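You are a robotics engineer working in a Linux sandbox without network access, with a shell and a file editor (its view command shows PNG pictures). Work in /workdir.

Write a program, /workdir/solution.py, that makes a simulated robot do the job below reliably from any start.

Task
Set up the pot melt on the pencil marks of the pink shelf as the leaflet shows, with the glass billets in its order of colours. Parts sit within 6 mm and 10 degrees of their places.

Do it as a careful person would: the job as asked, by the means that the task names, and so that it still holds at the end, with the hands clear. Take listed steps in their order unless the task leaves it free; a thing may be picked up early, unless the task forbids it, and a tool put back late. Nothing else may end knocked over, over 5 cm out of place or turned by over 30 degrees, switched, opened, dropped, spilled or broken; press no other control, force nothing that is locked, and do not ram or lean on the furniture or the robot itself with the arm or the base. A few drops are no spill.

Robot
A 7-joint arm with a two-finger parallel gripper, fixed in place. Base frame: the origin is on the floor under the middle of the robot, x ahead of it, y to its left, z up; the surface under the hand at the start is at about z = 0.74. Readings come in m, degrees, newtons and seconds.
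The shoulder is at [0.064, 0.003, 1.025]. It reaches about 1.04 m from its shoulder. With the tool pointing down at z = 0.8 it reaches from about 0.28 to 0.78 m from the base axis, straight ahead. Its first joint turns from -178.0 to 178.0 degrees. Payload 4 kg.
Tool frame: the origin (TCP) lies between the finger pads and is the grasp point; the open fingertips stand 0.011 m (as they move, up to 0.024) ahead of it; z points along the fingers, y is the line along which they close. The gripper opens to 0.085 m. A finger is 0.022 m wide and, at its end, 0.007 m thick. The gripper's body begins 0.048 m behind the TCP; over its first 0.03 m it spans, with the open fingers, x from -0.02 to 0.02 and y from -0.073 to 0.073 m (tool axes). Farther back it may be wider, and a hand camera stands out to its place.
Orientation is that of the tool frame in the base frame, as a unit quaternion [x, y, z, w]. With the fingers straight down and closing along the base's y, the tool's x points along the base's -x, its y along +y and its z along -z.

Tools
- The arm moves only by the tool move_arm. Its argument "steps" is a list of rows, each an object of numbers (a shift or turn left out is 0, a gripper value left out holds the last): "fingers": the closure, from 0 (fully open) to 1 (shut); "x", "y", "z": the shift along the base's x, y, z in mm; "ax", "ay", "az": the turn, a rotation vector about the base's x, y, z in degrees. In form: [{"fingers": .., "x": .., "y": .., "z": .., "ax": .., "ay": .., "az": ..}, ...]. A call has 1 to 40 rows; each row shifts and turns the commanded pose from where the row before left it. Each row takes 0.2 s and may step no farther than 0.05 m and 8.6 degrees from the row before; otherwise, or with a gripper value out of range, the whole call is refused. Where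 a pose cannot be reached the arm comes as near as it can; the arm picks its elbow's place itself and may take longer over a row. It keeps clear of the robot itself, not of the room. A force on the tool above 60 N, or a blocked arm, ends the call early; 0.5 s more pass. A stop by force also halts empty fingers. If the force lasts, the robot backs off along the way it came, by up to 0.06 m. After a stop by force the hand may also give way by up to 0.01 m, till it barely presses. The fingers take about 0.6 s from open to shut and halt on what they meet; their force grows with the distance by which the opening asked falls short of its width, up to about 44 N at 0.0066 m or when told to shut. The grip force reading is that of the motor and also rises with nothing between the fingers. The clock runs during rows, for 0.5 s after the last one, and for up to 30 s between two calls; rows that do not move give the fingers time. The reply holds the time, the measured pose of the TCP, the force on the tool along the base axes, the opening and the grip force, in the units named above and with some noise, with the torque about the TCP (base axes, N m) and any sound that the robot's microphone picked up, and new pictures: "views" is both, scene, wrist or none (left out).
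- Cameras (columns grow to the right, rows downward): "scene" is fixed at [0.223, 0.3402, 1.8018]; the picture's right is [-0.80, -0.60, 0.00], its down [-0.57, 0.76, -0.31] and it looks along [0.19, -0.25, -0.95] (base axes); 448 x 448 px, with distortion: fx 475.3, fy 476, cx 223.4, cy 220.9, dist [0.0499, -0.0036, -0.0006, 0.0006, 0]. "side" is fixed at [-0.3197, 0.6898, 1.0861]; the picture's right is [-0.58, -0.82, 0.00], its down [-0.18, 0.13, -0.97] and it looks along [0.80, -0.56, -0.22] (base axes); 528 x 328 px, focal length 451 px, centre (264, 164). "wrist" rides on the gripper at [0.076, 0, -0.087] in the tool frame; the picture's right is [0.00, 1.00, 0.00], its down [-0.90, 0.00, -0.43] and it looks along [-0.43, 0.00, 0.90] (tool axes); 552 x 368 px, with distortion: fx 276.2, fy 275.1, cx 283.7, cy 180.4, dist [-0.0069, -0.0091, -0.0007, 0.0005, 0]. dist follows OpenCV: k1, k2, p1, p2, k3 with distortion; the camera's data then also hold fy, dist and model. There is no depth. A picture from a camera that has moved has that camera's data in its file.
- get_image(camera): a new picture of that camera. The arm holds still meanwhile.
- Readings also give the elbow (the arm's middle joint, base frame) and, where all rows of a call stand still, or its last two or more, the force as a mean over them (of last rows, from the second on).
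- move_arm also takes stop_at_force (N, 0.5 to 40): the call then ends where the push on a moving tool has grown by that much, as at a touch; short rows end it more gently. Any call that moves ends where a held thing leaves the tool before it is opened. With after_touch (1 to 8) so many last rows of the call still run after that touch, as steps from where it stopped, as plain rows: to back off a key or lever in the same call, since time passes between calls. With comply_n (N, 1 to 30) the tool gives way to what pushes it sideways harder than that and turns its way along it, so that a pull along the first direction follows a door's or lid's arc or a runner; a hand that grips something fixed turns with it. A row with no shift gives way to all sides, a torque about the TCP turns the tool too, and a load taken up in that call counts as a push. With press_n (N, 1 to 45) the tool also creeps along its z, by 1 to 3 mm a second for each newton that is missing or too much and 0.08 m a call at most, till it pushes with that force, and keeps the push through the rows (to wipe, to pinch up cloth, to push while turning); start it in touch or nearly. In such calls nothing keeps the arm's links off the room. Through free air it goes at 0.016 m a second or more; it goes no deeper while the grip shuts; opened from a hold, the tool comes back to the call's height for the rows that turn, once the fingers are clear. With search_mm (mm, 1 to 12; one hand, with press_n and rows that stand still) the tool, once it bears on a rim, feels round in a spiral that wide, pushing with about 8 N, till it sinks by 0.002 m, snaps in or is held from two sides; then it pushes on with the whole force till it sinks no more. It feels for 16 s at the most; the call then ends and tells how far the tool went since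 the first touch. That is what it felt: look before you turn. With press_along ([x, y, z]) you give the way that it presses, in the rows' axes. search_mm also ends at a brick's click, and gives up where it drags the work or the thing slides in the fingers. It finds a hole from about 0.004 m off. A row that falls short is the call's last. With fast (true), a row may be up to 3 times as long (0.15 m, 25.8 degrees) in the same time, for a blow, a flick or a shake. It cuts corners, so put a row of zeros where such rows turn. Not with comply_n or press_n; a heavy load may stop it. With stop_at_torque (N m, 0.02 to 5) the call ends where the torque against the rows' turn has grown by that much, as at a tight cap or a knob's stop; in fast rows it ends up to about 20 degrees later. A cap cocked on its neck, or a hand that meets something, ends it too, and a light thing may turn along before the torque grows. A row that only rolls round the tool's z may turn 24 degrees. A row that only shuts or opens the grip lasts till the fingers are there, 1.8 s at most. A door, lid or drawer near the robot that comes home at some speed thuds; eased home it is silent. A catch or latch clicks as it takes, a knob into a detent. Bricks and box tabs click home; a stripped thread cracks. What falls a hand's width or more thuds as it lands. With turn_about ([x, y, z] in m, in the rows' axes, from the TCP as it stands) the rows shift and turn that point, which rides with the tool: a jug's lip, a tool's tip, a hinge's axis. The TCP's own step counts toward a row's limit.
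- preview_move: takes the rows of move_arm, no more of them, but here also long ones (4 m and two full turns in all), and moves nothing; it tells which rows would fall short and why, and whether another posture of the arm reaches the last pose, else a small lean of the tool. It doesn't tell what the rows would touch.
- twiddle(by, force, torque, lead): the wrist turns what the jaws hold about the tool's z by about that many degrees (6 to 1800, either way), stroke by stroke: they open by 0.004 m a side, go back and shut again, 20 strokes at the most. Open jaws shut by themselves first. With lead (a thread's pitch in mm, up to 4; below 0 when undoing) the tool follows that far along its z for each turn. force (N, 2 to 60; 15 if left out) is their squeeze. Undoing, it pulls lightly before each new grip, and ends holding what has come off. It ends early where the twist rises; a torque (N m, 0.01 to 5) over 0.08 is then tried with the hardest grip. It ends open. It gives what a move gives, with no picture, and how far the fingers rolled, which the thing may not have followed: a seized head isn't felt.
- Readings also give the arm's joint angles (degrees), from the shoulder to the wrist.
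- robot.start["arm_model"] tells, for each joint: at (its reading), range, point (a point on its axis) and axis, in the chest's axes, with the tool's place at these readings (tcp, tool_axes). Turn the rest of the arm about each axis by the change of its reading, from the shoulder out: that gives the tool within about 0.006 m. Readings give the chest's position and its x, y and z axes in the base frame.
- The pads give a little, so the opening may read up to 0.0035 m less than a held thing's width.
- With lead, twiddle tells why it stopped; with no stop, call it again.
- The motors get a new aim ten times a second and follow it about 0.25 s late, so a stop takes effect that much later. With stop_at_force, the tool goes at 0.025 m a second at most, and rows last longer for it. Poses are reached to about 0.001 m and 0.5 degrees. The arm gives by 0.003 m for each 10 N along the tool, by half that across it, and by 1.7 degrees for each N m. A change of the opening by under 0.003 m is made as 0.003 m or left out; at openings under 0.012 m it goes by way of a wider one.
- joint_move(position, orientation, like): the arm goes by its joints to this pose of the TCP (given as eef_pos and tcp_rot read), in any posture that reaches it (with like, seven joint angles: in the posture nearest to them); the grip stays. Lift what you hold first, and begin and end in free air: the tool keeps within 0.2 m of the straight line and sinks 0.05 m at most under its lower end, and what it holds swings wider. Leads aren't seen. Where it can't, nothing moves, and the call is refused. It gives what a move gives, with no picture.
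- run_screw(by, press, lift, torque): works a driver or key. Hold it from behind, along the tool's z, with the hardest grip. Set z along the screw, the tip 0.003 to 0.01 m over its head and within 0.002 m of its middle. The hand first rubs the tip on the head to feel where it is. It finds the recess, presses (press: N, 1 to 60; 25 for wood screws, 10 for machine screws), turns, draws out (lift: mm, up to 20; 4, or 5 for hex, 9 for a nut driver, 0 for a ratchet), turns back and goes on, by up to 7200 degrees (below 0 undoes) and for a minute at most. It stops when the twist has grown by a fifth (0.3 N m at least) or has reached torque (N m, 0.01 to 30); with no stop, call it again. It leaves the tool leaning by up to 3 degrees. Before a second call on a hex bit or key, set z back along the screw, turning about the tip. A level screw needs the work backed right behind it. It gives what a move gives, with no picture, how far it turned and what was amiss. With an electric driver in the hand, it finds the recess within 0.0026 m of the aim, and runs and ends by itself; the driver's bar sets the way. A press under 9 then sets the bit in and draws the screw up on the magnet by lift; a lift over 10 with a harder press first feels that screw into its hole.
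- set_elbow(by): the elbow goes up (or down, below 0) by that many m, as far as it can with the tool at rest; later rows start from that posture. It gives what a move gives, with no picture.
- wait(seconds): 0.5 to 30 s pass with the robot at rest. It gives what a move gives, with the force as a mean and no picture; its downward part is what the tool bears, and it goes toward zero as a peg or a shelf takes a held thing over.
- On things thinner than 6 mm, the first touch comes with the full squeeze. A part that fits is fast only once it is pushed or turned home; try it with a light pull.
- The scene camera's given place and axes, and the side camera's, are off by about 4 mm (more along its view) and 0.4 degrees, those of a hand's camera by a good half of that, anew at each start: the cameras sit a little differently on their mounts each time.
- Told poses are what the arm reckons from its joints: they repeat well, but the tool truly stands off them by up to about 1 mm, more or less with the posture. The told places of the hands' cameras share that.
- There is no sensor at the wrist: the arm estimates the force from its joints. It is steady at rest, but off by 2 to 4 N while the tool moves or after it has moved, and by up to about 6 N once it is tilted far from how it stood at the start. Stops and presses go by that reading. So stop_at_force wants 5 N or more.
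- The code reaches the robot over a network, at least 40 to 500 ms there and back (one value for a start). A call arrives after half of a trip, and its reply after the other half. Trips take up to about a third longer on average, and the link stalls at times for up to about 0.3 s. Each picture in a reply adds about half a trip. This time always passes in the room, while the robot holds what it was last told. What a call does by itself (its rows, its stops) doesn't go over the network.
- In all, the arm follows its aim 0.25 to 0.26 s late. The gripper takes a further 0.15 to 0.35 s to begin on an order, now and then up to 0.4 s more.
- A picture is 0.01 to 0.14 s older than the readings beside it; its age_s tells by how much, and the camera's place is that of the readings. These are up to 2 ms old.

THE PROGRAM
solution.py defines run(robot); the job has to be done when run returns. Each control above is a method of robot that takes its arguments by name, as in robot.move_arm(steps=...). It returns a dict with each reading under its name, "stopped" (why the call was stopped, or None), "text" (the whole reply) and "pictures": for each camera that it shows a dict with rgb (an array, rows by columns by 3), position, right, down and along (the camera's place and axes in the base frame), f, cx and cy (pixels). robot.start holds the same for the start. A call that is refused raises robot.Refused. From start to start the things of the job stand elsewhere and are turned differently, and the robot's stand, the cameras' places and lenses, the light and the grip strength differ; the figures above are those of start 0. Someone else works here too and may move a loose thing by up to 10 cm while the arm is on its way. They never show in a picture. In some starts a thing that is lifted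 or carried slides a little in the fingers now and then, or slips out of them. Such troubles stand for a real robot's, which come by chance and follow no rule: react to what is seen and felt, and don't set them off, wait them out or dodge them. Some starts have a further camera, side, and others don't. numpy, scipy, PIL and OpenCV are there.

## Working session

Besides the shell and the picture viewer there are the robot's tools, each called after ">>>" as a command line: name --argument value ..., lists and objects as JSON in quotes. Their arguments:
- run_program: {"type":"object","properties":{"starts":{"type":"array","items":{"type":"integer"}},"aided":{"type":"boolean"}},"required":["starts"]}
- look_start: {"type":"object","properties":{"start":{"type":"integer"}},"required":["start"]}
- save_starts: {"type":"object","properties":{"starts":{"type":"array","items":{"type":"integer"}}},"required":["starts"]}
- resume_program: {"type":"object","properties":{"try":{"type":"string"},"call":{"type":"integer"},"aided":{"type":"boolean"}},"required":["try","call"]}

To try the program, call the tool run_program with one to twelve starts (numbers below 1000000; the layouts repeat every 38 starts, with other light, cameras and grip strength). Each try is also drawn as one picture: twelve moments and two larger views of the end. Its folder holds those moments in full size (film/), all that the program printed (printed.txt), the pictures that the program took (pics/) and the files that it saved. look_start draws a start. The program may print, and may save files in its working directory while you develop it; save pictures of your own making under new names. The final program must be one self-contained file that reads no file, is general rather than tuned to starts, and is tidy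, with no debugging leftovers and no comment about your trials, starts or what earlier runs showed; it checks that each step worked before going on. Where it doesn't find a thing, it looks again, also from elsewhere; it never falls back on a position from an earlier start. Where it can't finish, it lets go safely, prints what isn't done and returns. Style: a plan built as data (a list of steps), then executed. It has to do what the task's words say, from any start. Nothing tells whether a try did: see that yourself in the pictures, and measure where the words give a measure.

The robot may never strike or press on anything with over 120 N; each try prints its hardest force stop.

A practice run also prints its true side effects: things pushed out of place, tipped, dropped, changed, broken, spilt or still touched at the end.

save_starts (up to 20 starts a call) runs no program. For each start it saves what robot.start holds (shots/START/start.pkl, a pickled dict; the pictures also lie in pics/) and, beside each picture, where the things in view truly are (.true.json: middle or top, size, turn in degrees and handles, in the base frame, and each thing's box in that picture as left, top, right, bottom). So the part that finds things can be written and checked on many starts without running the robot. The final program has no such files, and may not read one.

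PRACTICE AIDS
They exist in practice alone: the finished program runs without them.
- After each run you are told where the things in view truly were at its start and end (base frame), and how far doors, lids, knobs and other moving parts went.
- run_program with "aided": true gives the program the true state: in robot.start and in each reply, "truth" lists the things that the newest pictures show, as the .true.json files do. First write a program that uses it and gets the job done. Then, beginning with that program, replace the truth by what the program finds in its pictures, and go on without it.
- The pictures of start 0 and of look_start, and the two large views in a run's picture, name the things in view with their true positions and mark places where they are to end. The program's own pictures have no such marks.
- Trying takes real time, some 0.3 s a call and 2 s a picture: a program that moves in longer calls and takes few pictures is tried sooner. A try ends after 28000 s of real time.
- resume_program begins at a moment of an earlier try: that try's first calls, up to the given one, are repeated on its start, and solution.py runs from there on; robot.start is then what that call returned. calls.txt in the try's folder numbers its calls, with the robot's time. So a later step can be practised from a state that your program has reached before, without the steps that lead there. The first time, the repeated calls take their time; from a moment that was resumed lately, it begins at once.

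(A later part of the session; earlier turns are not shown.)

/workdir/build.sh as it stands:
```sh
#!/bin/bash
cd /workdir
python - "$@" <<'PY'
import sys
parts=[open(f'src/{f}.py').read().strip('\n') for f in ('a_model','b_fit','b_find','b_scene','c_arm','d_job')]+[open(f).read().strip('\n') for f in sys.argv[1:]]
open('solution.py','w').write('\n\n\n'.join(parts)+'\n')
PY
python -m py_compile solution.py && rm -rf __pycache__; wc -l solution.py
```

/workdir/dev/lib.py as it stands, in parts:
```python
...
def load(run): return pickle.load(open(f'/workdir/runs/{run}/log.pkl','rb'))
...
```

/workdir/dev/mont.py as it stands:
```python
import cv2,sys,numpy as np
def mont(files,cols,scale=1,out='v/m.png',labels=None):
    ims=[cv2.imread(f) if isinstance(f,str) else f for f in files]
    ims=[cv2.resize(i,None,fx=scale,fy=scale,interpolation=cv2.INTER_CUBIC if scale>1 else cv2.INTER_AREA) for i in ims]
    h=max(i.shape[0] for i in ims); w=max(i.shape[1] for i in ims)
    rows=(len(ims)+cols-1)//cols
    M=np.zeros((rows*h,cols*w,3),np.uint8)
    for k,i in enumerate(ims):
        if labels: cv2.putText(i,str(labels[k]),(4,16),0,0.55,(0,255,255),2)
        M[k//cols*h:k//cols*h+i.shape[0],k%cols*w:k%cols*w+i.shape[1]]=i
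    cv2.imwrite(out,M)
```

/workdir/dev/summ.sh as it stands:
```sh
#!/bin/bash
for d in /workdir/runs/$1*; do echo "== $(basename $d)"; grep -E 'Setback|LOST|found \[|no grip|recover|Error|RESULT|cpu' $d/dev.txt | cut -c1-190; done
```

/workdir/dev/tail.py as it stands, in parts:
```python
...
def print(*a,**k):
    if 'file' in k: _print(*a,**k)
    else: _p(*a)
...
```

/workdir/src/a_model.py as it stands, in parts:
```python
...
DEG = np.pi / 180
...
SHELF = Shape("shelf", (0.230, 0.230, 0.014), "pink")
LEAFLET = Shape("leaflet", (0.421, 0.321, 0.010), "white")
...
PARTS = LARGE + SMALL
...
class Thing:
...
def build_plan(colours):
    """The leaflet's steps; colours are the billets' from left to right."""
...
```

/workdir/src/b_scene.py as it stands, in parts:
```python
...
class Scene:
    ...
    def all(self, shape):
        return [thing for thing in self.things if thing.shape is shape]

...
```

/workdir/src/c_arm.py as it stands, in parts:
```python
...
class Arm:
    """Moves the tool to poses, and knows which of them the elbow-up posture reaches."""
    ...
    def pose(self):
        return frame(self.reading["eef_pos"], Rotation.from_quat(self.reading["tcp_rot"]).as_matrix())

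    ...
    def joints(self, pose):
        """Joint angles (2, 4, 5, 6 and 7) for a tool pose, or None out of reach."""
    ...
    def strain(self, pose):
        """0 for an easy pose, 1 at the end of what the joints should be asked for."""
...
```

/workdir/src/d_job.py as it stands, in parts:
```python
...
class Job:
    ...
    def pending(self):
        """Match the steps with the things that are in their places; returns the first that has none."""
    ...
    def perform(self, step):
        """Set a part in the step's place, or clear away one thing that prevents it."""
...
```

>>> run_program --starts '[155,156,158,159,160,161,162,163,164,165,167,168]' --aided true

```text
start 155: the program ran to its end; ended at 450 s after 310 calls; force stops 0; side effects: none; picture: runs/016_start155/film.png
truly, at the start (base frame, m): marked melt shelf middle [0.263, 0.506, 0.747], turned -43.0 degrees; steel melt ring middle [0.109, 0.669, 0.752], turned -59.0 degrees; fibre liner middle [0.428, 0.357, 0.759], turned 109.0 degrees; square shelf prop middle [0.008, 0.606, 0.765], turned -1.0 degrees; square shelf prop middle [0.259, 0.723, 0.765], turned -82.0 degrees; square shelf prop middle [0.535, 0.242, 0.765], turned 33.0 degrees; square shelf prop middle [0.551, 0.311, 0.765], turned -87.0 degrees; bridge bar middle [-0.078, 0.755, 0.746], turned 18.0 degrees; bridge bar middle [0.144, 0.791, 0.746], turned 42.0 degrees; four-well crucible middle [0.624, 0.454, 0.755], turned -131.0 degrees; teal glass billet middle [0.393, 0.632, 0.764], turned 102.0 degrees; white glass billet middle [0.426, 0.61, 0.764], turned -128.0 degrees; red glass billet middle [0.413, 0.173, 0.764], turned -93.0 degrees; yellow glass billet middle [0.365, 0.251,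 0.764], turned 38.0 degrees
truly, at the end (base frame, m): marked melt shelf middle [0.263, 0.506, 0.747], turned -43.0 degrees; steel melt ring middle [0.265, 0.503, 0.766], turned -102.0 degrees; fibre liner middle [0.266, 0.503, 0.773], turned 147.0 degrees; square shelf prop middle [0.167, 0.491, 0.779], turned -43.0 degrees; square shelf prop middle [0.273, 0.604, 0.779], turned -132.0 degrees; square shelf prop middle [0.361, 0.522, 0.779], turned -42.0 degrees; square shelf prop middle [0.256, 0.408, 0.779], turned -133.0 degrees; bridge bar middle [0.307, 0.465, 0.81], turned -43.0 degrees; bridge bar middle [0.218, 0.547, 0.81], turned -43.0 degrees; four-well crucible middle [0.264, 0.504, 0.831], turned -43.0 degrees; teal glass billet middle [0.233, 0.532, 0.847], turned 137.0 degrees; white glass billet middle [0.255, 0.513, 0.847], turned -133.0 degrees; red glass billet middle [0.275, 0.495, 0.847], turned -43.0 degrees; yellow glass billet middle [0.295, 0.474, 0.847], turned -43.0 degrees; pot melt leaflet middle [0.51, 0.709, 0.873], turned -43.0 degrees
RESULT undone []

start 156: the program ran to its end; ended at 519 s after 304 calls; force stops 0; side effects: none; picture: runs/016_start156/film.png
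truly, at the start (base frame, m): marked melt shelf middle [0.368, 0.388, 0.747], turned -131.0 degrees; steel melt ring middle [0.147, 0.503, 0.752], turned -144.0 degrees; fibre liner middle [0.432, 0.085, 0.759], turned -164.0 degrees; square shelf prop middle [0.068, 0.579, 0.765], turned 25.0 degrees; square shelf prop middle [0.037, 0.46, 0.765], turned -151.0 degrees; square shelf prop middle [0.637, -0.02, 0.765], turned 150.0 degrees; square shelf prop middle [0.54, 0.169, 0.765], turned 142.0 degrees; bridge bar middle [0.226, 0.595, 0.746], turned 47.0 degrees; bridge bar middle [0.299, 0.695, 0.746], turned -53.0 degrees; four-well crucible middle [0.596, 0.269, 0.755], turned -47.0 degrees; teal glass billet middle [0.633, 0.123, 0.764], turned -115.0 degrees; white glass billet middle [0.497, -0.006, 0.764], turned -26.0 degrees; red glass billet middle [0.607, 0.184, 0.764], turned -164.0 degrees; yellow glass billet middle [0.463, 0.226, 0.764], turned -54.0 degrees
truly, at the end (base frame, m): marked melt shelf middle [0.368, 0.388, 0.747], turned -131.0 degrees; steel melt ring middle [0.367, 0.388, 0.766], turned 85.0 degrees; fibre liner middle [0.367, 0.388, 0.773], turned -97.0 degrees; square shelf prop middle [0.348, 0.485, 0.779], turned 49.0 degrees; square shelf prop middle [0.268, 0.395, 0.779], turned -131.0 degrees; square shelf prop middle [0.388, 0.29, 0.779], turned 138.0 degrees; square shelf prop middle [0.467, 0.381, 0.779], turned 138.0 degrees; bridge bar middle [0.408, 0.433, 0.81], turned 49.0 degrees; bridge bar middle [0.327, 0.344, 0.81], turned 48.0 degrees; four-well crucible middle [0.368, 0.389, 0.831], turned 48.0 degrees; teal glass billet middle [0.397, 0.422, 0.847], turned -42.0 degrees; white glass billet middle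 [0.377, 0.4, 0.847], turned 49.0 degrees; red glass billet middle [0.359, 0.378, 0.847], turned 138.0 degrees; yellow glass billet middle [0.341, 0.358, 0.847], turned -42.0 degrees; pot melt leaflet middle [0.558, 0.562, 0.873], turned -42.0 degrees
RESULT undone []

start 158: the program ran to its end; ended at 534 s after 303 calls; force stops 0; side effects: none; picture: runs/016_start158/film.png
truly, at the start (base frame, m): marked melt shelf middle [0.455, 0.061, 0.747], turned -86.0 degrees; steel melt ring middle [0.348, 0.293, 0.752], turned -110.0 degrees; fibre liner middle [0.35, -0.15, 0.759], turned -170.0 degrees; square shelf prop middle [0.372, 0.416, 0.765], turned -154.0 degrees; square shelf prop middle [0.36, 0.526, 0.765], turned 112.0 degrees; square shelf prop middle [0.503, -0.148, 0.765], turned 129.0 degrees; square shelf prop middle [0.525, -0.284, 0.765], turned -116.0 degrees; bridge bar middle [0.614, 0.178, 0.746], turned -1.0 degrees; bridge bar middle [0.581, 0.456, 0.746], turned -22.0 degrees; four-well crucible middle [0.603, -0.179, 0.755], turned -89.0 degrees; teal glass billet middle [0.659, -0.147, 0.764], turned 178.0 degrees; white glass billet middle [0.389, -0.256, 0.764], turned -177.0 degrees; red glass billet middle [0.609, -0.348, 0.764], turned 123.0 degrees; yellow glass billet middle [0.467, -0.212, 0.764], turned 13.0 degrees
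truly, at the end (base frame, m): marked melt shelf middle [0.455, 0.061, 0.747], turned -86.0 degrees; steel melt ring middle [0.455, 0.061, 0.766], turned 163.0 degrees; fibre liner middle [0.455, 0.061, 0.773], turned 174.0 degrees; square shelf prop middle [0.527, 0.124, 0.779], turned 99.0 degrees; square shelf prop middle [0.536, 0.007, 0.779], turned 3.0 degrees; square shelf prop middle [0.376, 0.116, 0.779], turned -177.0 degrees; square shelf prop middle [0.382, -0.004, 0.779], turned -86.0 degrees; bridge bar middle [0.45, 0.122, 0.81], turned -86.0 degrees; bridge bar middle [0.459, 0.001, 0.81], turned -86.0 degrees; four-well crucible middle [0.455, 0.061, 0.831], turned -87.0 degrees; teal glass billet middle [0.453, 0.104, 0.847], turned 3.0 degrees; white glass billet middle [0.453, 0.074, 0.847], turned -177.0 degrees; red glass billet middle [0.456, 0.047, 0.847], turned 94.0 degrees; yellow glass billet middle [0.458, 0.02, 0.847], turned 93.0 degrees; pot melt leaflet middle [0.759, 0.135, 0.873], turned -92.0 degrees
RESULT undone []

start 159: the program ran to its end; ended at 496 s after 303 calls; force stops 0; side effects: none; picture: runs/016_start159/film.png
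truly, at the start (base frame, m): marked melt shelf middle [0.421, 0.106, 0.747], turned 103.0 degrees; steel melt ring middle [0.394, 0.353, 0.752], turned -108.0 degrees; fibre liner middle [0.473, -0.128, 0.759], turned 180.0 degrees; square shelf prop middle [0.493, 0.533, 0.765], turned 164.0 degrees; square shelf prop middle [0.396, 0.552, 0.765], turned 49.0 degrees; square shelf prop middle [0.374, -0.154, 0.765], turned 71.0 degrees; square shelf prop middle [0.597, 0.073, 0.765], turned -8.0 degrees; bridge bar middle [0.575, 0.378, 0.746], turned -35.0 degrees; bridge bar middle [0.65, 0.156, 0.746], turned 178.0 degrees; four-well crucible middle [0.577, -0.155, 0.755], turned -86.0 degrees; teal glass billet middle [0.713, -0.232, 0.764], turned -23.0 degrees; white glass billet middle [0.405, -0.363, 0.764], turned -140.0 degrees; red glass billet middle [0.362, -0.281, 0.764], turned 87.0 degrees; yellow glass billet middle [0.671, -0.306, 0.764], turned 4.0 degrees
truly, at the end (base frame, m): marked melt shelf middle [0.421, 0.106, 0.747], turned 103.0 degrees; steel melt ring middle [0.422, 0.106, 0.766], turned 175.0 degrees; fibre liner middle [0.421, 0.107, 0.773], turned -128.0 degrees; square shelf prop middle [0.483, 0.182, 0.779], turned -167.0 degrees; square shelf prop middle [0.513, 0.066, 0.779], turned -76.0 degrees; square shelf prop middle [0.361, 0.029, 0.779], turned 103.0 degrees; square shelf prop middle [0.331, 0.146, 0.779], turned -76.0 degrees; bridge bar middle [0.435, 0.047, 0.81], turned -76.0 degrees; bridge bar middle [0.407, 0.164, 0.81], turned 103.0 degrees; four-well crucible middle [0.421, 0.104, 0.831], turned -77.0 degrees; teal glass billet middle [0.412, 0.144, 0.847], turned 13.0 degrees; white glass billet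 middle [0.419, 0.117, 0.847], turned -166.0 degrees; red glass billet middle [0.425, 0.09, 0.847], turned 103.0 degrees; yellow glass billet middle [0.432, 0.065, 0.847], turned 103.0 degrees; pot melt leaflet middle [0.796, 0.025, 0.873], turned -94.0 degrees
RESULT undone []

start 160: the program ran to its end; ended at 534 s after 322 calls; force stops 0; side effects: none; picture: runs/016_start160/film.png
truly, at the start (base frame, m): marked melt shelf middle [0.471, 0.38, 0.747], turned 125.0 degrees; steel melt ring middle [0.123, 0.52, 0.752], turned -123.0 degrees; fibre liner middle [0.521, 0.083, 0.759], turned 53.0 degrees; square shelf prop middle [0.172, 0.663, 0.765], turned 135.0 degrees; square shelf prop middle [0.235, 0.701, 0.765], turned 124.0 degrees; square shelf prop middle [0.754, 0.068, 0.765], turned 49.0 degrees; square shelf prop middle [0.597, 0.206, 0.765], turned -108.0 degrees; bridge bar middle [0.022, 0.72, 0.746], turned 161.0 degrees; bridge bar middle [0.275, 0.645, 0.746], turned 124.0 degrees; four-well crucible middle [0.723, 0.318, 0.755], turned -144.0 degrees; teal glass billet middle [0.645, 0.013, 0.764], turned 83.0 degrees; white glass billet middle [0.637, 0.138, 0.764], turned -55.0 degrees; red glass billet middle [0.787, 0.14, 0.764], turned 98.0 degrees; yellow glass billet middle [0.322, 0.274, 0.764], turned -77.0 degrees
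truly, at the end (base frame, m): marked melt shelf middle [0.471, 0.38, 0.747], turned 125.0 degrees; steel melt ring middle [0.472, 0.38, 0.766], turned -178.0 degrees; fibre liner middle [0.472, 0.379, 0.773], turned -155.0 degrees; square shelf prop middle [0.57, 0.376, 0.779], turned 34.0 degrees; square shelf prop middle [0.503, 0.475, 0.779], turned 35.0 degrees; square shelf prop middle [0.443, 0.287, 0.779], turned 125.0 degrees; square shelf prop middle [0.373, 0.385, 0.779], turned -145.0 degrees; bridge bar middle [0.507, 0.331, 0.81], turned 125.0 degrees; bridge bar middle [0.438, 0.428, 0.81], turned 125.0 degrees; four-well crucible middle [0.472, 0.38, 0.831], turned -55.0 degrees; teal glass billet middle [0.448, 0.413, 0.847], turned 124.0 degrees; white glass billet middle [0.464, 0.392, 0.847], turned -55.0 degrees; red glass billet middle [0.48, 0.369, 0.847], turned -146.0 degrees; yellow glass billet middle [0.495, 0.344, 0.847], turned -145.0 degrees; pot melt leaflet middle [0.614, 0.648, 0.873], turned -34.0 degrees
RESULT undone []

start 161: the program ran to its end; ended at 525 s after 318 calls; force stops 0; side effects: none; picture: runs/016_start161/film.png
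truly, at the start (base frame, m): marked melt shelf middle [0.393, 0.326, 0.747], turned 134.0 degrees; steel melt ring middle [0.154, 0.397, 0.752], turned -128.0 degrees; fibre liner middle [0.5, 0.11, 0.759], turned 16.0 degrees; square shelf prop middle [0.017, 0.613, 0.765], turned 166.0 degrees; square shelf prop middle [0.125, 0.516, 0.765], turned -148.0 degrees; square shelf prop middle [0.588, 0.036, 0.765], turned -105.0 degrees; square shelf prop middle [0.587, 0.249, 0.765], turned 56.0 degrees; bridge bar middle [0.107, 0.653, 0.746], turned 33.0 degrees; bridge bar middle [0.297, 0.559, 0.746], turned 0.0 degrees; four-well crucible middle [0.77, 0.105, 0.755], turned -97.0 degrees; teal glass billet middle [0.502, -0.049, 0.764], turned -142.0 degrees; white glass billet middle [0.314, 0.196, 0.764], turned -84.0 degrees; red glass billet middle [0.68, 0.196, 0.764], turned 122.0 degrees; yellow glass billet middle [0.351, 0.135, 0.764], turned 168.0 degrees; pot melt leaflet middle [0.644, 0.454, 0.873], turned -35.0 degrees
truly, at the end (base frame, m): marked melt shelf middle [0.393, 0.326, 0.747], turned 134.0 degrees; steel melt ring middle [0.393, 0.327, 0.766], turned -14.0 degrees; fibre liner middle [0.393, 0.327, 0.773], turned 49.0 degrees; square shelf prop middle [0.491, 0.337, 0.779], turned 44.0 degrees; square shelf prop middle [0.296, 0.316, 0.779], turned 133.0 degrees; square shelf prop middle [0.408, 0.424, 0.779], turned -46.0 degrees; square shelf prop middle [0.379, 0.229, 0.779], turned 134.0 degrees; bridge bar middle [0.435, 0.283, 0.81], turned -46.0 degrees; bridge bar middle [0.352, 0.369, 0.81], turned -46.0 degrees; four-well crucible middle [0.394, 0.326, 0.831], turned -46.0 degrees; teal glass billet middle [0.366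, 0.355, 0.847], turned -136.0 degrees; white glass billet middle [0.385, 0.335, 0.847], turned 44.0 degrees; red glass billet middle [0.405, 0.316, 0.847], turned 134.0 degrees; yellow glass billet middle [0.422, 0.295, 0.847], turned -136.0 degrees; pot melt leaflet middle [0.644, 0.454, 0.873], turned -35.0 degrees
RESULT undone []

start 162: the program ran to its end; ended at 489 s after 303 calls; force stops 0; side effects: none; picture: runs/016_start162/film.png
truly, at the start (base frame, m): marked melt shelf middle [0.433, 0.025, 0.747], turned -178.0 degrees; steel melt ring middle [0.436, 0.294, 0.752], turned -143.0 degrees; fibre liner middle [0.33, -0.235, 0.759], turned 42.0 degrees; square shelf prop middle [0.261, 0.288, 0.765], turned -12.0 degrees; square shelf prop middle [0.704, 0.335, 0.765], turned -23.0 degrees; square shelf prop middle [0.498, -0.271, 0.765], turned 116.0 degrees; square shelf prop middle [0.615, -0.354, 0.765], turned -9.0 degrees; bridge bar middle [0.425, 0.473, 0.746], turned -65.0 degrees; bridge bar middle [0.58, 0.337, 0.746], turned 15.0 degrees; four-well crucible middle [0.62, -0.223, 0.755], turned 156.0 degrees; teal glass billet middle [0.515, -0.144, 0.764], turned 59.0 degrees; white glass billet middle [0.491, -0.195, 0.764], turned -121.0 degrees; red glass billet middle [0.268, -0.073, 0.764], turned -41.0 degrees; yellow glass billet middle [0.462, -0.139, 0.764], turned 58.0 degrees; pot melt leaflet middle [0.75, 0.057, 0.873], turned -87.0 degrees
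truly, at the end (base frame, m): marked melt shelf middle [0.433, 0.025, 0.747], turned -178.0 degrees; steel melt ring middle [0.433, 0.026, 0.766], turned 179.0 degrees; fibre liner middle [0.434, 0.025, 0.773], turned -147.0 degrees; square shelf prop middle [0.37, 0.102, 0.779], turned 91.0 degrees; square shelf prop middle [0.491, 0.105, 0.779], turned -178.0 degrees; square shelf prop middle [0.375, -0.056, 0.779], turned 92.0 degrees; square shelf prop middle [0.496, -0.051, 0.779], turned 91.0 degrees; bridge bar middle [0.493, 0.027, 0.81], turned 2.0 degrees; bridge bar middle [0.374, 0.024, 0.81], turned -178.0 degrees; four-well crucible middle [0.434, 0.026, 0.831], turned -178.0 degrees; teal glass billet middle [0.393, 0.025, 0.847], turned 92.0 degrees; white glass billet middle [0.42, 0.025, 0.847], turned -88.0 degrees; red glass billet middle [0.447, 0.026, 0.847], turned 1.0 degrees; yellow glass billet middle [0.476, 0.026, 0.847], turned -178.0 degrees; pot melt leaflet middle [0.75, 0.057, 0.873], turned -87.0 degrees
RESULT undone []

start 163: the program ran to its end; ended at 478 s after 306 calls; force stops 0; side effects: none; picture: runs/016_start163/film.png
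truly, at the start (base frame, m): marked melt shelf middle [0.346, 0.377, 0.747], turned -45.0 degrees; steel melt ring middle [0.124, 0.478, 0.752], turned 147.0 degrees; fibre liner middle [0.438, 0.191, 0.759], turned -45.0 degrees; square shelf prop middle [0.264, 0.668, 0.765], turned -145.0 degrees; square shelf prop middle [0.028, 0.628, 0.765], turned 116.0 degrees; square shelf prop middle [0.551, 0.302, 0.765], turned -153.0 degrees; square shelf prop middle [0.572, 0.15, 0.765], turned 169.0 degrees; bridge bar middle [0.114, 0.791, 0.746], turned -10.0 degrees; bridge bar middle [0.233, 0.602, 0.746], turned -129.0 degrees; four-well crucible middle [0.613, 0.325, 0.755], turned -40.0 degrees; teal glass billet middle [0.526, 0.124, 0.764], turned -114.0 degrees; white glass billet middle [0.445, 0.064, 0.764], turned 21.0 degrees; red glass billet middle [0.311, 0.162, 0.764], turned -86.0 degrees; yellow glass billet middle [0.228, 0.23, 0.764], turned 86.0 degrees
truly, at the end (base frame, m): marked melt shelf middle [0.346, 0.377, 0.747], turned -45.0 degrees; steel melt ring middle [0.346, 0.377, 0.766], turned 102.0 degrees; fibre liner middle [0.346, 0.377, 0.773], turned 107.0 degrees; square shelf prop middle [0.249, 0.365, 0.779], turned 135.0 degrees; square shelf prop middle [0.36, 0.475, 0.779], turned 45.0 degrees; square shelf prop middle [0.332, 0.28, 0.779], turned -45.0 degrees; square shelf prop middle [0.444, 0.39, 0.779], turned -135.0 degrees; bridge bar middle [0.388, 0.334, 0.81], turned -45.0 degrees; bridge bar middle [0.304, 0.419, 0.81], turned 135.0 degrees; four-well crucible middle [0.347, 0.377, 0.831], turned -45.0 degrees; teal glass billet middle [0.316, 0.407, 0.847], turned 45.0 degrees; white glass billet middle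 [0.337, 0.387, 0.847], turned 45.0 degrees; red glass billet middle [0.356, 0.368, 0.847], turned 45.0 degrees; yellow glass billet middle [0.377, 0.346, 0.847], turned 135.0 degrees; pot melt leaflet middle [0.557, 0.612, 0.873], turned -52.0 degrees
RESULT undone []

start 164: the program ran to its end; ended at 282 s after 123 calls; force stops 0; side effects: none; picture: runs/016_start164/film.png
truly, at the start (base frame, m): marked melt shelf middle [0.411, 0.324, 0.747], turned -46.0 degrees; steel melt ring middle [0.144, 0.434, 0.752], turned -22.0 degrees; fibre liner middle [0.464, 0.058, 0.759], turned -58.0 degrees; square shelf prop middle [0.2, 0.3, 0.765], turned 29.0 degrees; square shelf prop middle [0.189, 0.616, 0.765], turned -139.0 degrees; square shelf prop middle [0.628, 0.067, 0.765], turned 147.0 degrees; square shelf prop middle [0.648, 0.273, 0.765], turned -61.0 degrees; bridge bar middle [0.154, 0.705, 0.746], turned -37.0 degrees; bridge bar middle [0.279, 0.542, 0.746], turned 6.0 degrees; four-well crucible middle [0.659, 0.148, 0.755], turned 152.0 degrees; teal glass billet middle [0.593, 0.241, 0.764], turned 173.0 degrees; white glass billet middle [0.504, 0.217, 0.764], turned -130.0 degrees; red glass billet middle [0.602, -0.06, 0.764], turned -21.0 degrees; yellow glass billet middle [0.751, 0.292, 0.764], turned 89.0 degrees; pot melt leaflet middle [0.625, 0.553, 0.873], turned -39.0 degrees
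truly, at the end (base frame, m): marked melt shelf middle [0.411, 0.324, 0.747], turned -46.0 degrees; steel melt ring middle [0.41, 0.324, 0.766], turned 92.0 degrees; fibre liner middle [0.409, 0.324, 0.773], turned -144.0 degrees; square shelf prop middle [0.17, 0.279, 0.752], turned 85.0 degrees; square shelf prop middle [0.189, 0.616, 0.765], turned -139.0 degrees; square shelf prop middle [0.628, 0.067, 0.765], turned 147.0 degrees; square shelf prop middle [0.648, 0.273, 0.765], turned -61.0 degrees; bridge bar middle [0.154, 0.705, 0.746], turned -37.0 degrees; bridge bar middle [0.279, 0.542, 0.746], turned 6.0 degrees; four-well crucible middle [0.659, 0.148, 0.755], turned 152.0 degrees; teal glass billet middle [0.593, 0.241, 0.764], turned 173.0 degrees; white glass billet middle [0.504, 0.217, 0.764], turned -130.0 degrees; red glass billet middle [0.602, -0.06, 0.764], turned -21.0 degrees; yellow glass billet middle [0.751, 0.292, 0.764], turned 89.0 degrees
RESULT undone ['prop on square 1', 'prop on square 2', 'prop on square 3', 'prop on square 4', 'bar 1 on its props', 'bar 2 on its props', 'crucible across the bars', 'yellow billet in its well', 'red billet in its well', 'white billet in its well', 'teal billet in its well']

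start 165: the program ran to its end; ended at 616 s after 307 calls; force stops 0; side effects: none; picture: runs/016_start165/film.png
truly, at the start (base frame, m): marked melt shelf middle [0.33, 0.406, 0.747], turned -45.0 degrees; steel melt ring middle [0.078, 0.459, 0.752], turned -57.0 degrees; fibre liner middle [0.415, 0.158, 0.759], turned -39.0 degrees; square shelf prop middle [0.33, 0.619, 0.765], turned 38.0 degrees; square shelf prop middle [0.024, 0.555, 0.765], turned -38.0 degrees; square shelf prop middle [0.482, 0.342, 0.765], turned -60.0 degrees; square shelf prop middle [0.545, 0.088, 0.765], turned -42.0 degrees; bridge bar middle [0.161, 0.602, 0.746], turned 58.0 degrees; bridge bar middle [0.219, 0.682, 0.746], turned 60.0 degrees; four-well crucible middle [0.69, 0.181, 0.755], turned 45.0 degrees; teal glass billet middle [0.46, 0.071, 0.764], turned -59.0 degrees; white glass billet middle [0.496, 0.481, 0.764], turned 66.0 degrees; red glass billet middle [0.634, 0.312, 0.764], turned -48.0 degrees; yellow glass billet middle [0.56, 0.294, 0.764], turned 152.0 degrees
truly, at the end (base frame, m): marked melt shelf middle [0.33, 0.406, 0.747], turned -45.0 degrees; steel melt ring middle [0.331, 0.406, 0.766], turned -102.0 degrees; fibre liner middle [0.332, 0.406, 0.773], turned 156.0 degrees; square shelf prop middle [0.234, 0.394, 0.779], turned -45.0 degrees; square shelf prop middle [0.345, 0.505, 0.779], turned -135.0 degrees; square shelf prop middle [0.318, 0.31, 0.779], turned -136.0 degrees; square shelf prop middle [0.428, 0.42, 0.779], turned 45.0 degrees; bridge bar middle [0.289, 0.449, 0.81], turned -45.0 degrees; bridge bar middle [0.373, 0.363, 0.81], turned -45.0 degrees; four-well crucible middle [0.331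, 0.407, 0.831], turned 135.0 degrees; teal glass billet middle [0.301, 0.437, 0.847], turned 135.0 degrees; white glass billet middle [0.322, 0.417, 0.847], turned 135.0 degrees; red glass billet middle [0.34, 0.398, 0.847], turned 135.0 degrees; yellow glass billet middle [0.359, 0.377, 0.847], turned -135.0 degrees; pot melt leaflet middle [0.562, 0.61, 0.873], turned -43.0 degrees
RESULT undone []

start 167: the program ran to its end; ended at 1036 s after 526 calls; force stops 0; side effects: none; picture: runs/016_start167/film.png
truly, at the start (base frame, m): marked melt shelf middle [0.465, 0.279, 0.747], turned 142.0 degrees; steel melt ring middle [0.244, 0.46, 0.752], turned 117.0 degrees; fibre liner middle [0.595, 0.087, 0.759], turned 47.0 degrees; square shelf prop middle [0.268, 0.67, 0.765], turned 160.0 degrees; square shelf prop middle [0.158, 0.371, 0.765], turned 128.0 degrees; square shelf prop middle [0.742, 0.094, 0.765], turned -77.0 degrees; square shelf prop middle [0.681, 0.208, 0.765], turned 25.0 degrees; bridge bar middle [0.329, 0.541, 0.746], turned 44.0 degrees; bridge bar middle [0.413, 0.623, 0.746], turned 152.0 degrees; four-well crucible middle [0.746, 0.228, 0.755], turned -39.0 degrees; teal glass billet middle [0.652, 0.245, 0.764], turned -111.0 degrees; white glass billet middle [0.701, -0.001, 0.764], turned 152.0 degrees; red glass billet middle [0.899, 0.207, 0.764], turned -96.0 degrees; yellow glass billet middle [0.505, 0.034, 0.764], turned -129.0 degrees
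truly, at the end (base frame, m): marked melt shelf middle [0.465, 0.279, 0.747], turned 142.0 degrees; steel melt ring middle [0.467, 0.279, 0.766], turned 100.0 degrees; fibre liner middle [0.467, 0.278, 0.773], turned -152.0 degrees; square shelf prop middle [0.467, 0.377, 0.779], turned 52.0 degrees; square shelf prop middle [0.37, 0.254, 0.779], turned 52.0 degrees; square shelf prop middle [0.561, 0.303, 0.779], turned -128.0 degrees; square shelf prop middle [0.465, 0.181, 0.779], turned -38.0 degrees; bridge bar middle [0.418, 0.316, 0.81], turned -38.0 degrees; bridge bar middle [0.513, 0.242, 0.81], turned 142.0 degrees; four-well crucible middle [0.724, 0.201, 0.759], turned -41.0 degrees; teal glass billet middle [0.595, 0.087, 0.764], turned -90.0 degrees; white glass billet middle [0.701, -0.001, 0.764], turned 152.0 degrees; red glass billet middle [0.899, 0.207, 0.764], turned -96.0 degrees; yellow glass billet middle [0.505, 0.034, 0.764], turned -129.0 degrees
RESULT undone ['crucible across the bars', 'yellow billet in its well', 'red billet in its well', 'white billet in its well', 'teal billet in its well']

start 168: the program ran to its end; ended at 630 s after 329 calls; force stops 0; side effects: none; picture: runs/016_start168/film.png
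truly, at the start (base frame, m): marked melt shelf middle [0.405, 0.313, 0.747], turned 36.0 degrees; steel melt ring middle [0.237, 0.486, 0.752], turned -171.0 degrees; fibre liner middle [0.544, 0.156, 0.759], turned -45.0 degrees; square shelf prop middle [0.061, 0.461, 0.765], turned -66.0 degrees; square shelf prop middle [0.005, 0.552, 0.765], turned -4.0 degrees; square shelf prop middle [0.452, 0.109, 0.765], turned -102.0 degrees; square shelf prop middle [0.643, 0.385, 0.765], turned 78.0 degrees; bridge bar middle [0.168, 0.694, 0.746], turned -53.0 degrees; bridge bar middle [0.376, 0.695, 0.746], turned -75.0 degrees; four-well crucible middle [0.668, 0.272, 0.755], turned 69.0 degrees; teal glass billet middle [0.727, 0.02, 0.764], turned 54.0 degrees; white glass billet middle [0.661, 0.043, 0.764], turned 81.0 degrees; red glass billet middle [0.689, 0.174, 0.764], turned -96.0 degrees; yellow glass billet middle [0.508, 0.451, 0.764], turned -11.0 degrees
truly, at the end (base frame, m): marked melt shelf middle [0.405, 0.313, 0.747], turned 36.0 degrees; steel melt ring middle [0.406, 0.313, 0.766], turned 26.0 degrees; fibre liner middle [0.406, 0.313, 0.773], turned 4.0 degrees; square shelf prop middle [0.311, 0.341, 0.779], turned -54.0 degrees; square shelf prop middle [0.407, 0.411, 0.779], turned 37.0 degrees; square shelf prop middle [0.403, 0.215, 0.779], turned 36.0 degrees; square shelf prop middle [0.5, 0.286, 0.779], turned -144.0 degrees; bridge bar middle [0.454, 0.349, 0.81], turned 36.0 degrees; bridge bar middle [0.359, 0.276, 0.81], turned 36.0 degrees; four-well crucible middle [0.406, 0.313, 0.831], turned 36.0 degrees; teal glass billet middle [0.372, 0.288, 0.847], turned 126.0 degrees; white glass billet middle [0.394, 0.305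, 0.847], turned 36.0 degrees; red glass billet middle [0.417, 0.321, 0.847], turned -144.0 degrees; yellow glass billet middle [0.441, 0.337, 0.847], turned 127.0 degrees; pot melt leaflet middle [0.673, 0.579, 0.873], turned -39.0 degrees
RESULT undone []
```

```bash
cd /workdir; dev/summ.sh 016 | grep -v cpu | grep -v -A0 'RESULT undone \[\]' | grep -v '^--' | awk '/start164|start167/{skip=1;print;next} /^==/{skip=0} !skip'; cd dev; python judge.py 016; cd ..; tail -n +12 runs/016_start164/dev.txt | cut -c1-200; echo; awk 'f||/pick crucible/{f=1;print}' runs/016_start167/dev.txt | cut -c1-180
```

```text
== 016_start155
== 016_start156
== 016_start158
[83]   LOST steel ring [348.0, 293.6, 752.5] pic 12 track err [-53.0, 32.6, 0.5] tilt 0
[83] Setback: the steel ring or a thing next to it is not where it was
[98]   found [('steel ring', 'err [0.2, 0.8, 0.5] tilt 0')] missing [] pic 14
== 016_start159
== 016_start160
[78] Setback: the move was stopped: stopped in row 5: the held thing left the tool; the commanded pose is now the measured one
[78]    recover: gap 0.0 tool [186.5, 521.4, 833.9] origin [123.1, 520.8, 752.5]
[78]   LOST steel ring [123.1, 521.0, 817.7] pic 11 recover err [0.1, 1.0, 65.7] tilt 0
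[91]   found [('steel ring', 'err [-0.1, 0.9, 0.5] tilt 0')] missing [] pic 13
[349] Setback: the move was stopped: stopped in row 4: the held thing left the tool; the commanded pose is now the measured one
[349]    recover: gap 0.0 tool [663.0, 342.4, 870.7] origin [723.4, 318.1, 755.0]
[349]   LOST crucible [664.0, 343.5, 854.6] pic 47 recover err [-59.0, 25.5, 99.6] tilt 0
[365]   found [('crucible', 'err [1.4, 0.0, 0.0] tilt 0')] missing [] pic 49
== 016_start161
[80]   found [('bridge bar', 'err [-0.0, -0.2, 0.0] tilt 0')] missing [] pic 12
[104] Setback: the move was stopped: stopped in row 5: the held thing left the tool; the commanded pose is now the measured one
[104]    recover: gap 0.0 tool [170.4, 458.7, 833.7] origin [154.4, 397.0, 752.5]
[104]   LOST steel ring [154.1, 397.3, 817.8] pic 15 recover err [0.1, 0.3, 65.8] tilt 0
[121]   found [('steel ring', 'err [1.3, -0.1, 0.5] tilt 0')] missing [] pic 17
== 016_start162
== 016_start163
== 016_start164
== 016_start165
[117]   LOST fibre liner [415.1, 157.5, 759.0] pic 15 track err [-23.9, -63.5, 0.0] tilt 0
[117] Setback: the fibre liner or a thing next to it is not where it was
[150]   found [('fibre liner', 'err [-0.0, 0.5, 0.0] tilt 0')] missing [] pic 19
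== 016_start167
== 016_start168
[303] Setback: the move was stopped: stopped in row 4: the held thing left the tool; the commanded pose is now the measured one
[303]    recover: gap 0.0 tool [372.5, 693.7, 828.9] origin [376.7, 694.6, 746.0]
[303]   LOST bridge bar [377.1, 695.0, 806.7] pic 36 recover err [1.1, -0.0, 60.7] tilt 0
[336]   found [('bridge bar', 'err [0.1, -0.3, 0.0] tilt 0')] missing [] pic 40
[384]   LOST bridge bar [167.9, 693.9, 746.0] pic 46 track err [-87.1, -17.1, 0.0] tilt 0
[384] Setback: the bridge bar or a thing next to it is not where it was
[414]   found [('bridge bar', 'err [0.0, -0.2, 0.0] tilt 0')] missing [] pic 50
art155 n=15 worst 4.2 mm (fibre liner) 1 deg (square shelf prop)
art156 n=15 worst 2.7 mm (teal glass billet) 1 deg (yellow glass billet)
art158 n=15 worst 3.1 mm (square shelf prop) 5 deg (square shelf prop)
art159 n=15 worst 3.0 mm (teal glass billet) 1 deg (white glass billet)
art160 n=15 worst 2.8 mm (square shelf prop) 1 deg (teal glass billet)
art161 n=15 worst 2.5 mm (teal glass billet) 1 deg (square shelf prop)
art162 n=15 worst 2.5 mm (teal glass billet) 1 deg (square shelf prop)
art163 n=15 worst 1.8 mm (yellow glass billet) 0 deg (yellow glass billet)
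art164 n=15 worst 423.8 mm (red glass billet) 52 deg (bridge bar)
art165 n=15 worst 2.7 mm (square shelf prop) 1 deg (square shelf prop)
art167 n=14 worst 435.7 mm (red glass billet) 38 deg (teal glass billet)
art168 n=15 worst 3.1 mm (bridge bar) 1 deg (yellow glass billet)
[126]    inhand [0.2, 0.1, 0.1] [0.4, 0.1, -0.1] err [0.2, -0.1, 0.8] tilt 0 pic 16
[134]    down [-0.0, 0.0, 0.8] [0.2, 1.4, -2.1] stop
[137]    result [-0.1, 0.3, 0.1] 0.2 err [0.5, -0.2, 0.6] tilt 0
[137] pick fibre liner cost 0.0 gap 0.022 lean [0.0, 0.0, 96.0] pic 18
[150]    gripped 0.0044 err [-0.4, -0.4, 0.0] tilt 0
[155]    inhand [0.9, 0.8, -0.4] [0.2, -0.0, 0.6] err [-0.1, -0.6, 0.3] tilt 0 pic 20
[167]    down [-0.7, -0.1, -0.4] [-0.2, 1.4, 0.8] stop
[170]    result [-1.1, 0.5, -0.1] 3.7 err [-0.0, -0.1, -0.0] tilt 0
[170] pick prop cost 0.4 gap 0.043 lean [-3.0, -4.0, 53.0] pic 22
[185] Setback: the move was stopped: stopped in row 5: the held thing left the tool; the commanded pose is now the measured one
[185]    recover: gap 0.0 tool [199.4, 300.1, 851.6] origin [200.5, 299.6, 765.0]
[185]   LOST prop [199.7, 299.5, 830.2] pic 23 recover err [-0.3, -0.5, 65.2] tilt 0
[193] inspect pic 24
[201]   found [('prop', 'err [-0.4, -0.5, 0.5] tilt 90')] missing [] pic 25
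[201] pick prop cost 4.2 gap 0.043 lean [26.0, -43.0, 121.0] pic 26
[207] Setback: the arm fell short of its goal
[217] inspect pic 26
[226] pick prop cost 4.2 gap 0.043 lean [26.0, -43.0, 121.0] pic 28
[231] Setback: the arm fell short of its goal
[241] inspect pic 28
[250] pick prop cost 4.2 gap 0.043 lean [26.0, -43.0, 121.0] pic 30
[255] Setback: the arm fell short of its goal
[265] inspect pic 30
[274] pick prop cost 4.2 gap 0.043 lean [26.0, -43.0, 121.0] pic 32
[280] Setback: the arm fell short of its goal
[282] RESULT undone ['prop on square 1', 'prop on square 2', 'prop on square 3', 'prop on square 4', 'bar 1 on its props', 'bar 2 on its props', 'crucible across the bars', 'yellow billet in its well'
[282] cpu 25 pics 32

[383] pick crucible cost 0.8 gap 0.05 lean [5.0, -8.0, -58.0] pic 48
[399] Setback: the move was stopped: stopped in row 5: the held thing left the tool; the commanded pose is now the measured one
[399]    recover: gap 0.0 tool [744.8, 230.1, 836.7] origin [746.2, 229.3, 755.0]
[399]   LOST crucible [746.0, 229.2, 820.6] pic 49 recover err [-0.0, 1.2, 65.6] tilt 0
[409] inspect pic 50
[483] Setback: no crucible is in sight
[488] inspect pic 67
[564] Setback: no crucible is in sight
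[569] inspect pic 84
[646] Setback: no crucible is in sight
[651] inspect pic 101
[695]   found [('crucible', 'err [0.0, 5.6, -2.8] tilt 90')] missing [] pic 111
[695] pick teal billet cost 0.8 gap 0.036 lean [-8.0, 6.0, -40.0] pic 112
[700]   LOST crucible [724.0, 206.6, 756.2] pic 112 track err [0.0, 5.6, -2.8] tilt 90
[712]    gripped 0.0179 err [0.8, 0.1, 0.0] tilt 0
[715]    inhand [-0.1, -0.2, 0.7] [0.4, -0.2, -0.0] err [1.3, 0.6, -0.3] tilt 0 pic 114
[724]    down [0.1, -0.0, -0.9] [-3.3, 0.3, 0.5] stop
[728]    result [0.4, 0.1, 0.0] 0.5 err [0.9, 0.9, 0.0] tilt 0
[792] Setback: no crucible is in sight
[798] inspect pic 131
[873] Setback: no crucible is in sight
[878] inspect pic 148
[953] Setback: no crucible is in sight
[958] inspect pic 165
[1034] Setback: no crucible is in sight
[1036] RESULT undone ['crucible across the bars', 'yellow billet in its well', 'red billet in its well', 'white billet in its well', 'teal billet in its well']
[1036] cpu 42 pics 182
```

```bash
cd /workdir/dev; sed -n '78,96p' ../runs/016_start164/calls.txt; grep -n ' 39[0-9]\.\| 40[0-9]\.' ../runs/016_start167/calls.txt; cat > t47.py <<'E'
from lib import *
A=load('016_start164'); B=load('016_start167')
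f=lambda e:(255*(e['pic']['rgb'][...,::-1]/255.)**0.75).astype(np.uint8)
mont([f(A[25]),f(B[49]),f(B[52]),f(B[53]),f(B[112]),f(B[111])],3,1,'/workdir/v/m1.png',labels=['164/25','167/49','167/52','167/53','167/112','167/111'])
print([t for t in B[112]['truth'] if 'cruc' in t['name']])
E
python t47.py
```

```text
78 170.2 s move_arm
79 170.4 s get_image
80 173.9 s move_arm
81 174.2 s get_image
82 175.8 s move_arm
83 176.0 s get_image
84 177.2 s move_arm
85 178.4 s move_arm
86 179.5 s move_arm
87 181.8 s move_arm
88 183.6 s move_arm
89 185.0 s move_arm
90 186.3 s move_arm
91 188.0 s move_arm
92 190.0 s move_arm
93 193.2 s joint_move
94 196.3 s move_arm
95 196.5 s get_image
96 201.3 s move_arm
215:215 390.8 s move_arm
216:216 391.9 s move_arm
217:217 393.1 s move_arm
218:218 395.4 s move_arm
219:219 397.4 s move_arm
220:220 399.4 s move_arm
221:221 400.9 s move_arm
222:222 402.6 s move_arm
223:223 405.6 s move_arm
224:224 409.1 s joint_move
[{'name': 'four-well crucible', 'centre': [0.724, 0.201, 0.759], 'size': [0.148, 0.038, 0.03], 'yaw': -41.0, 'tilt': 90, 'foot_top_z': [0.74, 0.778]}]
```

View /workdir/v/m1.png

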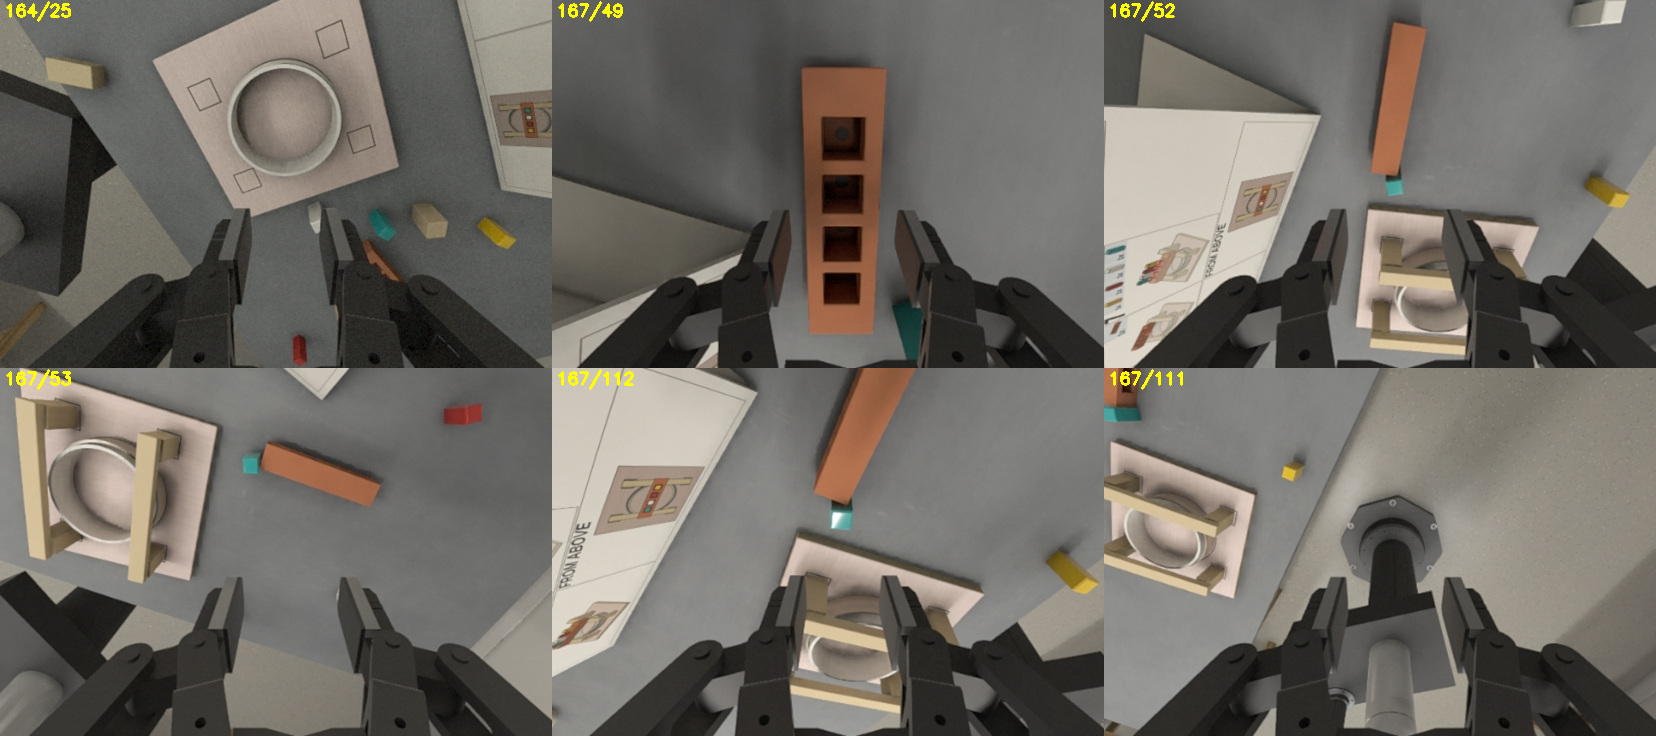

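```bash
cd /workdir; sed -n '96,102p' runs/016_start164/calls.txt; cat > dev/x_tail.py <<'E'
import pickle
def run(robot):
    L=pickle.load(open('/workdir/runs/016_start164/log.pkl','rb')); e=L[26]
    BY={s.name:s for s in PARTS+[SHELF,LEAFLET]}
    j=Job(robot); j.scene.things=[Thing(BY[n],p) for n,p in e['things']]; j.scene.table=e['table']; j.mount=e['mount']
    j.shelf=j.scene.all(SHELF)[0]; j.right=j.scene.all(LEAFLET)[0].pose[:3,0]; j.plan=build_plan(['teal','white','red','yellow']); j.pending()
    f=Arm.call
    def call(self,c,**a):
        if 'steps' in a: print('PREVIEW',robot.preview_move(steps=a['steps']))
        f(self,c,**a); print(self.reading['text'])
    Arm.call=call
    g=Arm.follow
    def follow(self,poses,gap=None):
        for p in poses: print(np.round(p[:3,3],3),np.round(self.joints(p)/DEG),round(self.strain(p),2))
        g(self,poses,gap)
    Arm.follow=follow
    try: j.perform(j.pending())
    except Setback as x: print(x)
E
./build.sh dev/x_tail.py
```

```text
96 201.3 s move_arm
97 201.6 s get_image
98 207.1 s move_arm
99 209.2 s move_arm
100 212.2 s move_arm
101 217.2 s joint_move
102 220.9 s move_arm
1491 solution.py
```

>>> resume_program --try "016_start164" --call 97

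```text
start 164: the program ran to its end; ended at 207 s after 2 calls; force stops 0; side effects: none; picture: runs/017_start164/film.png
truly, at the start (base frame, m): marked melt shelf middle [0.411, 0.324, 0.747], turned -46.0 degrees; steel melt ring middle [0.144, 0.434, 0.752], turned -22.0 degrees; fibre liner middle [0.464, 0.058, 0.759], turned -58.0 degrees; square shelf prop middle [0.2, 0.3, 0.765], turned 29.0 degrees; square shelf prop middle [0.189, 0.616, 0.765], turned -139.0 degrees; square shelf prop middle [0.628, 0.067, 0.765], turned 147.0 degrees; square shelf prop middle [0.648, 0.273, 0.765], turned -61.0 degrees; bridge bar middle [0.154, 0.705, 0.746], turned -37.0 degrees; bridge bar middle [0.279, 0.542, 0.746], turned 6.0 degrees; four-well crucible middle [0.659, 0.148, 0.755], turned 152.0 degrees; teal glass billet middle [0.593, 0.241, 0.764], turned 173.0 degrees; white glass billet middle [0.504, 0.217, 0.764], turned -130.0 degrees; red glass billet middle [0.602, -0.06, 0.764], turned -21.0 degrees; yellow glass billet middle [0.751, 0.292, 0.764], turned 89.0 degrees; pot melt leaflet middle [0.625, 0.553, 0.873], turned -39.0 degrees
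truly, at the end (base frame, m): marked melt shelf middle [0.411, 0.324, 0.747], turned -46.0 degrees; steel melt ring middle [0.41, 0.324, 0.766], turned 92.0 degrees; fibre liner middle [0.409, 0.324, 0.773], turned -144.0 degrees; square shelf prop middle [0.17, 0.279, 0.752], turned 85.0 degrees; square shelf prop middle [0.189, 0.616, 0.765], turned -139.0 degrees; square shelf prop middle [0.628, 0.067, 0.765], turned 147.0 degrees; square shelf prop middle [0.648, 0.273, 0.765], turned -61.0 degrees; bridge bar middle [0.154, 0.705, 0.746], turned -37.0 degrees; bridge bar middle [0.279, 0.542, 0.746], turned 6.0 degrees; four-well crucible middle [0.659, 0.148, 0.755], turned 152.0 degrees; teal glass billet middle [0.593, 0.241, 0.764], turned 173.0 degrees; white glass billet middle [0.504, 0.217, 0.764], turned -130.0 degrees; red glass billet middle [0.602, -0.06, 0.764], turned -21.0 degrees; yellow glass billet middle [0.751, 0.292, 0.764], turned 89.0 degrees
[0.383 0.33  0.99 ] [23. 88. -3. 68. 69.] 0.0
[0.356 0.336 0.979] [21. 93. -7. 65. 67.] 0.0
[0.329 0.34  0.969] [ 20.  97. -11.  62.  65.] 0.0
[0.302 0.342 0.958] [ 19. 102. -15.  59.  61.] 0.0
[0.276 0.342 0.948] [ 19. 106. -20.  57.  57.] 0.0
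[0.251 0.34  0.937] [ 18. 110. -25.  55.  53.] 0.0
[0.226 0.336 0.927] [ 19. 114. -29.  54.  48.] 0.0
[0.203 0.331 0.916] [ 19. 117. -34.  53.  43.] 0.0
[0.18  0.325 0.906] [ 21. 121. -38.  53.  37.] 0.0
[0.159 0.317 0.895] [ 22. 124. -41.  53.  32.] 0.0
[0.138 0.308 0.885] [ 25. 126. -45.  53.  26.] 0.0
[0.119 0.297 0.874] [ 27. 129. -47.  54.  21.] 0.0
[0.102 0.285 0.864] [ 31. 130. -49.  54.  16.] 0.04
[0.085 0.273 0.853] [ 35. 132. -50.  55.  12.] 0.18
[0.07  0.259 0.843] [ 39. 133. -50.  55.   8.] 0.27
PREVIEW {'stopped': None, 'text': "would fall short: row 15 (row 15: the arm would meet the robot's body; short by 0.014 m and 4.0 degrees; no clear posture reaches the last pose from here; it does with the tool turned by [-9.0, -2.0, -11.0] degrees about the base axes)", 'would fall short': "row 15 (row 15: the arm would meet the robot's body; short by 0.014 m and 4.0 degrees; no clear posture reaches the last pose from here; it does with the tool turned by [-9.0, -2.0, -11.0] degrees about the base axes)", 'pictures': {}}
time_s: 206.8
eef_pos: [0.0796, 0.2685, 0.8494]
tcp_rot: [-0.061, 0.911, 0.039, 0.405]
contact_force: [-0.5, 0.7, 0.1]
wrist_torque: [-0.04, -0.05, -0.22]
finger_gap: 0.0429
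grasp_force: 0.0
joint angles: [105.2, 43.1, -36.8, 131.5, 59.9, 74.5, -5.3]
elbow: [-0.0081, 0.277, 1.3348]
out of reach, approached as far as the arm can: row 15 (row 15: the arm would meet the robot's body; short by 0.014 m and 4.0 degrees)
joints allow a turn about the tool's z of: [10.0, 0.0]
chest position: [0.0001, 0.0002, 1.0249]
chest axes: [[1.0, 0.0, 0.0], [0.0, 1.0, 0.0], [0.0, 0.0, 1.0]]
the arm fell short of its goal
```

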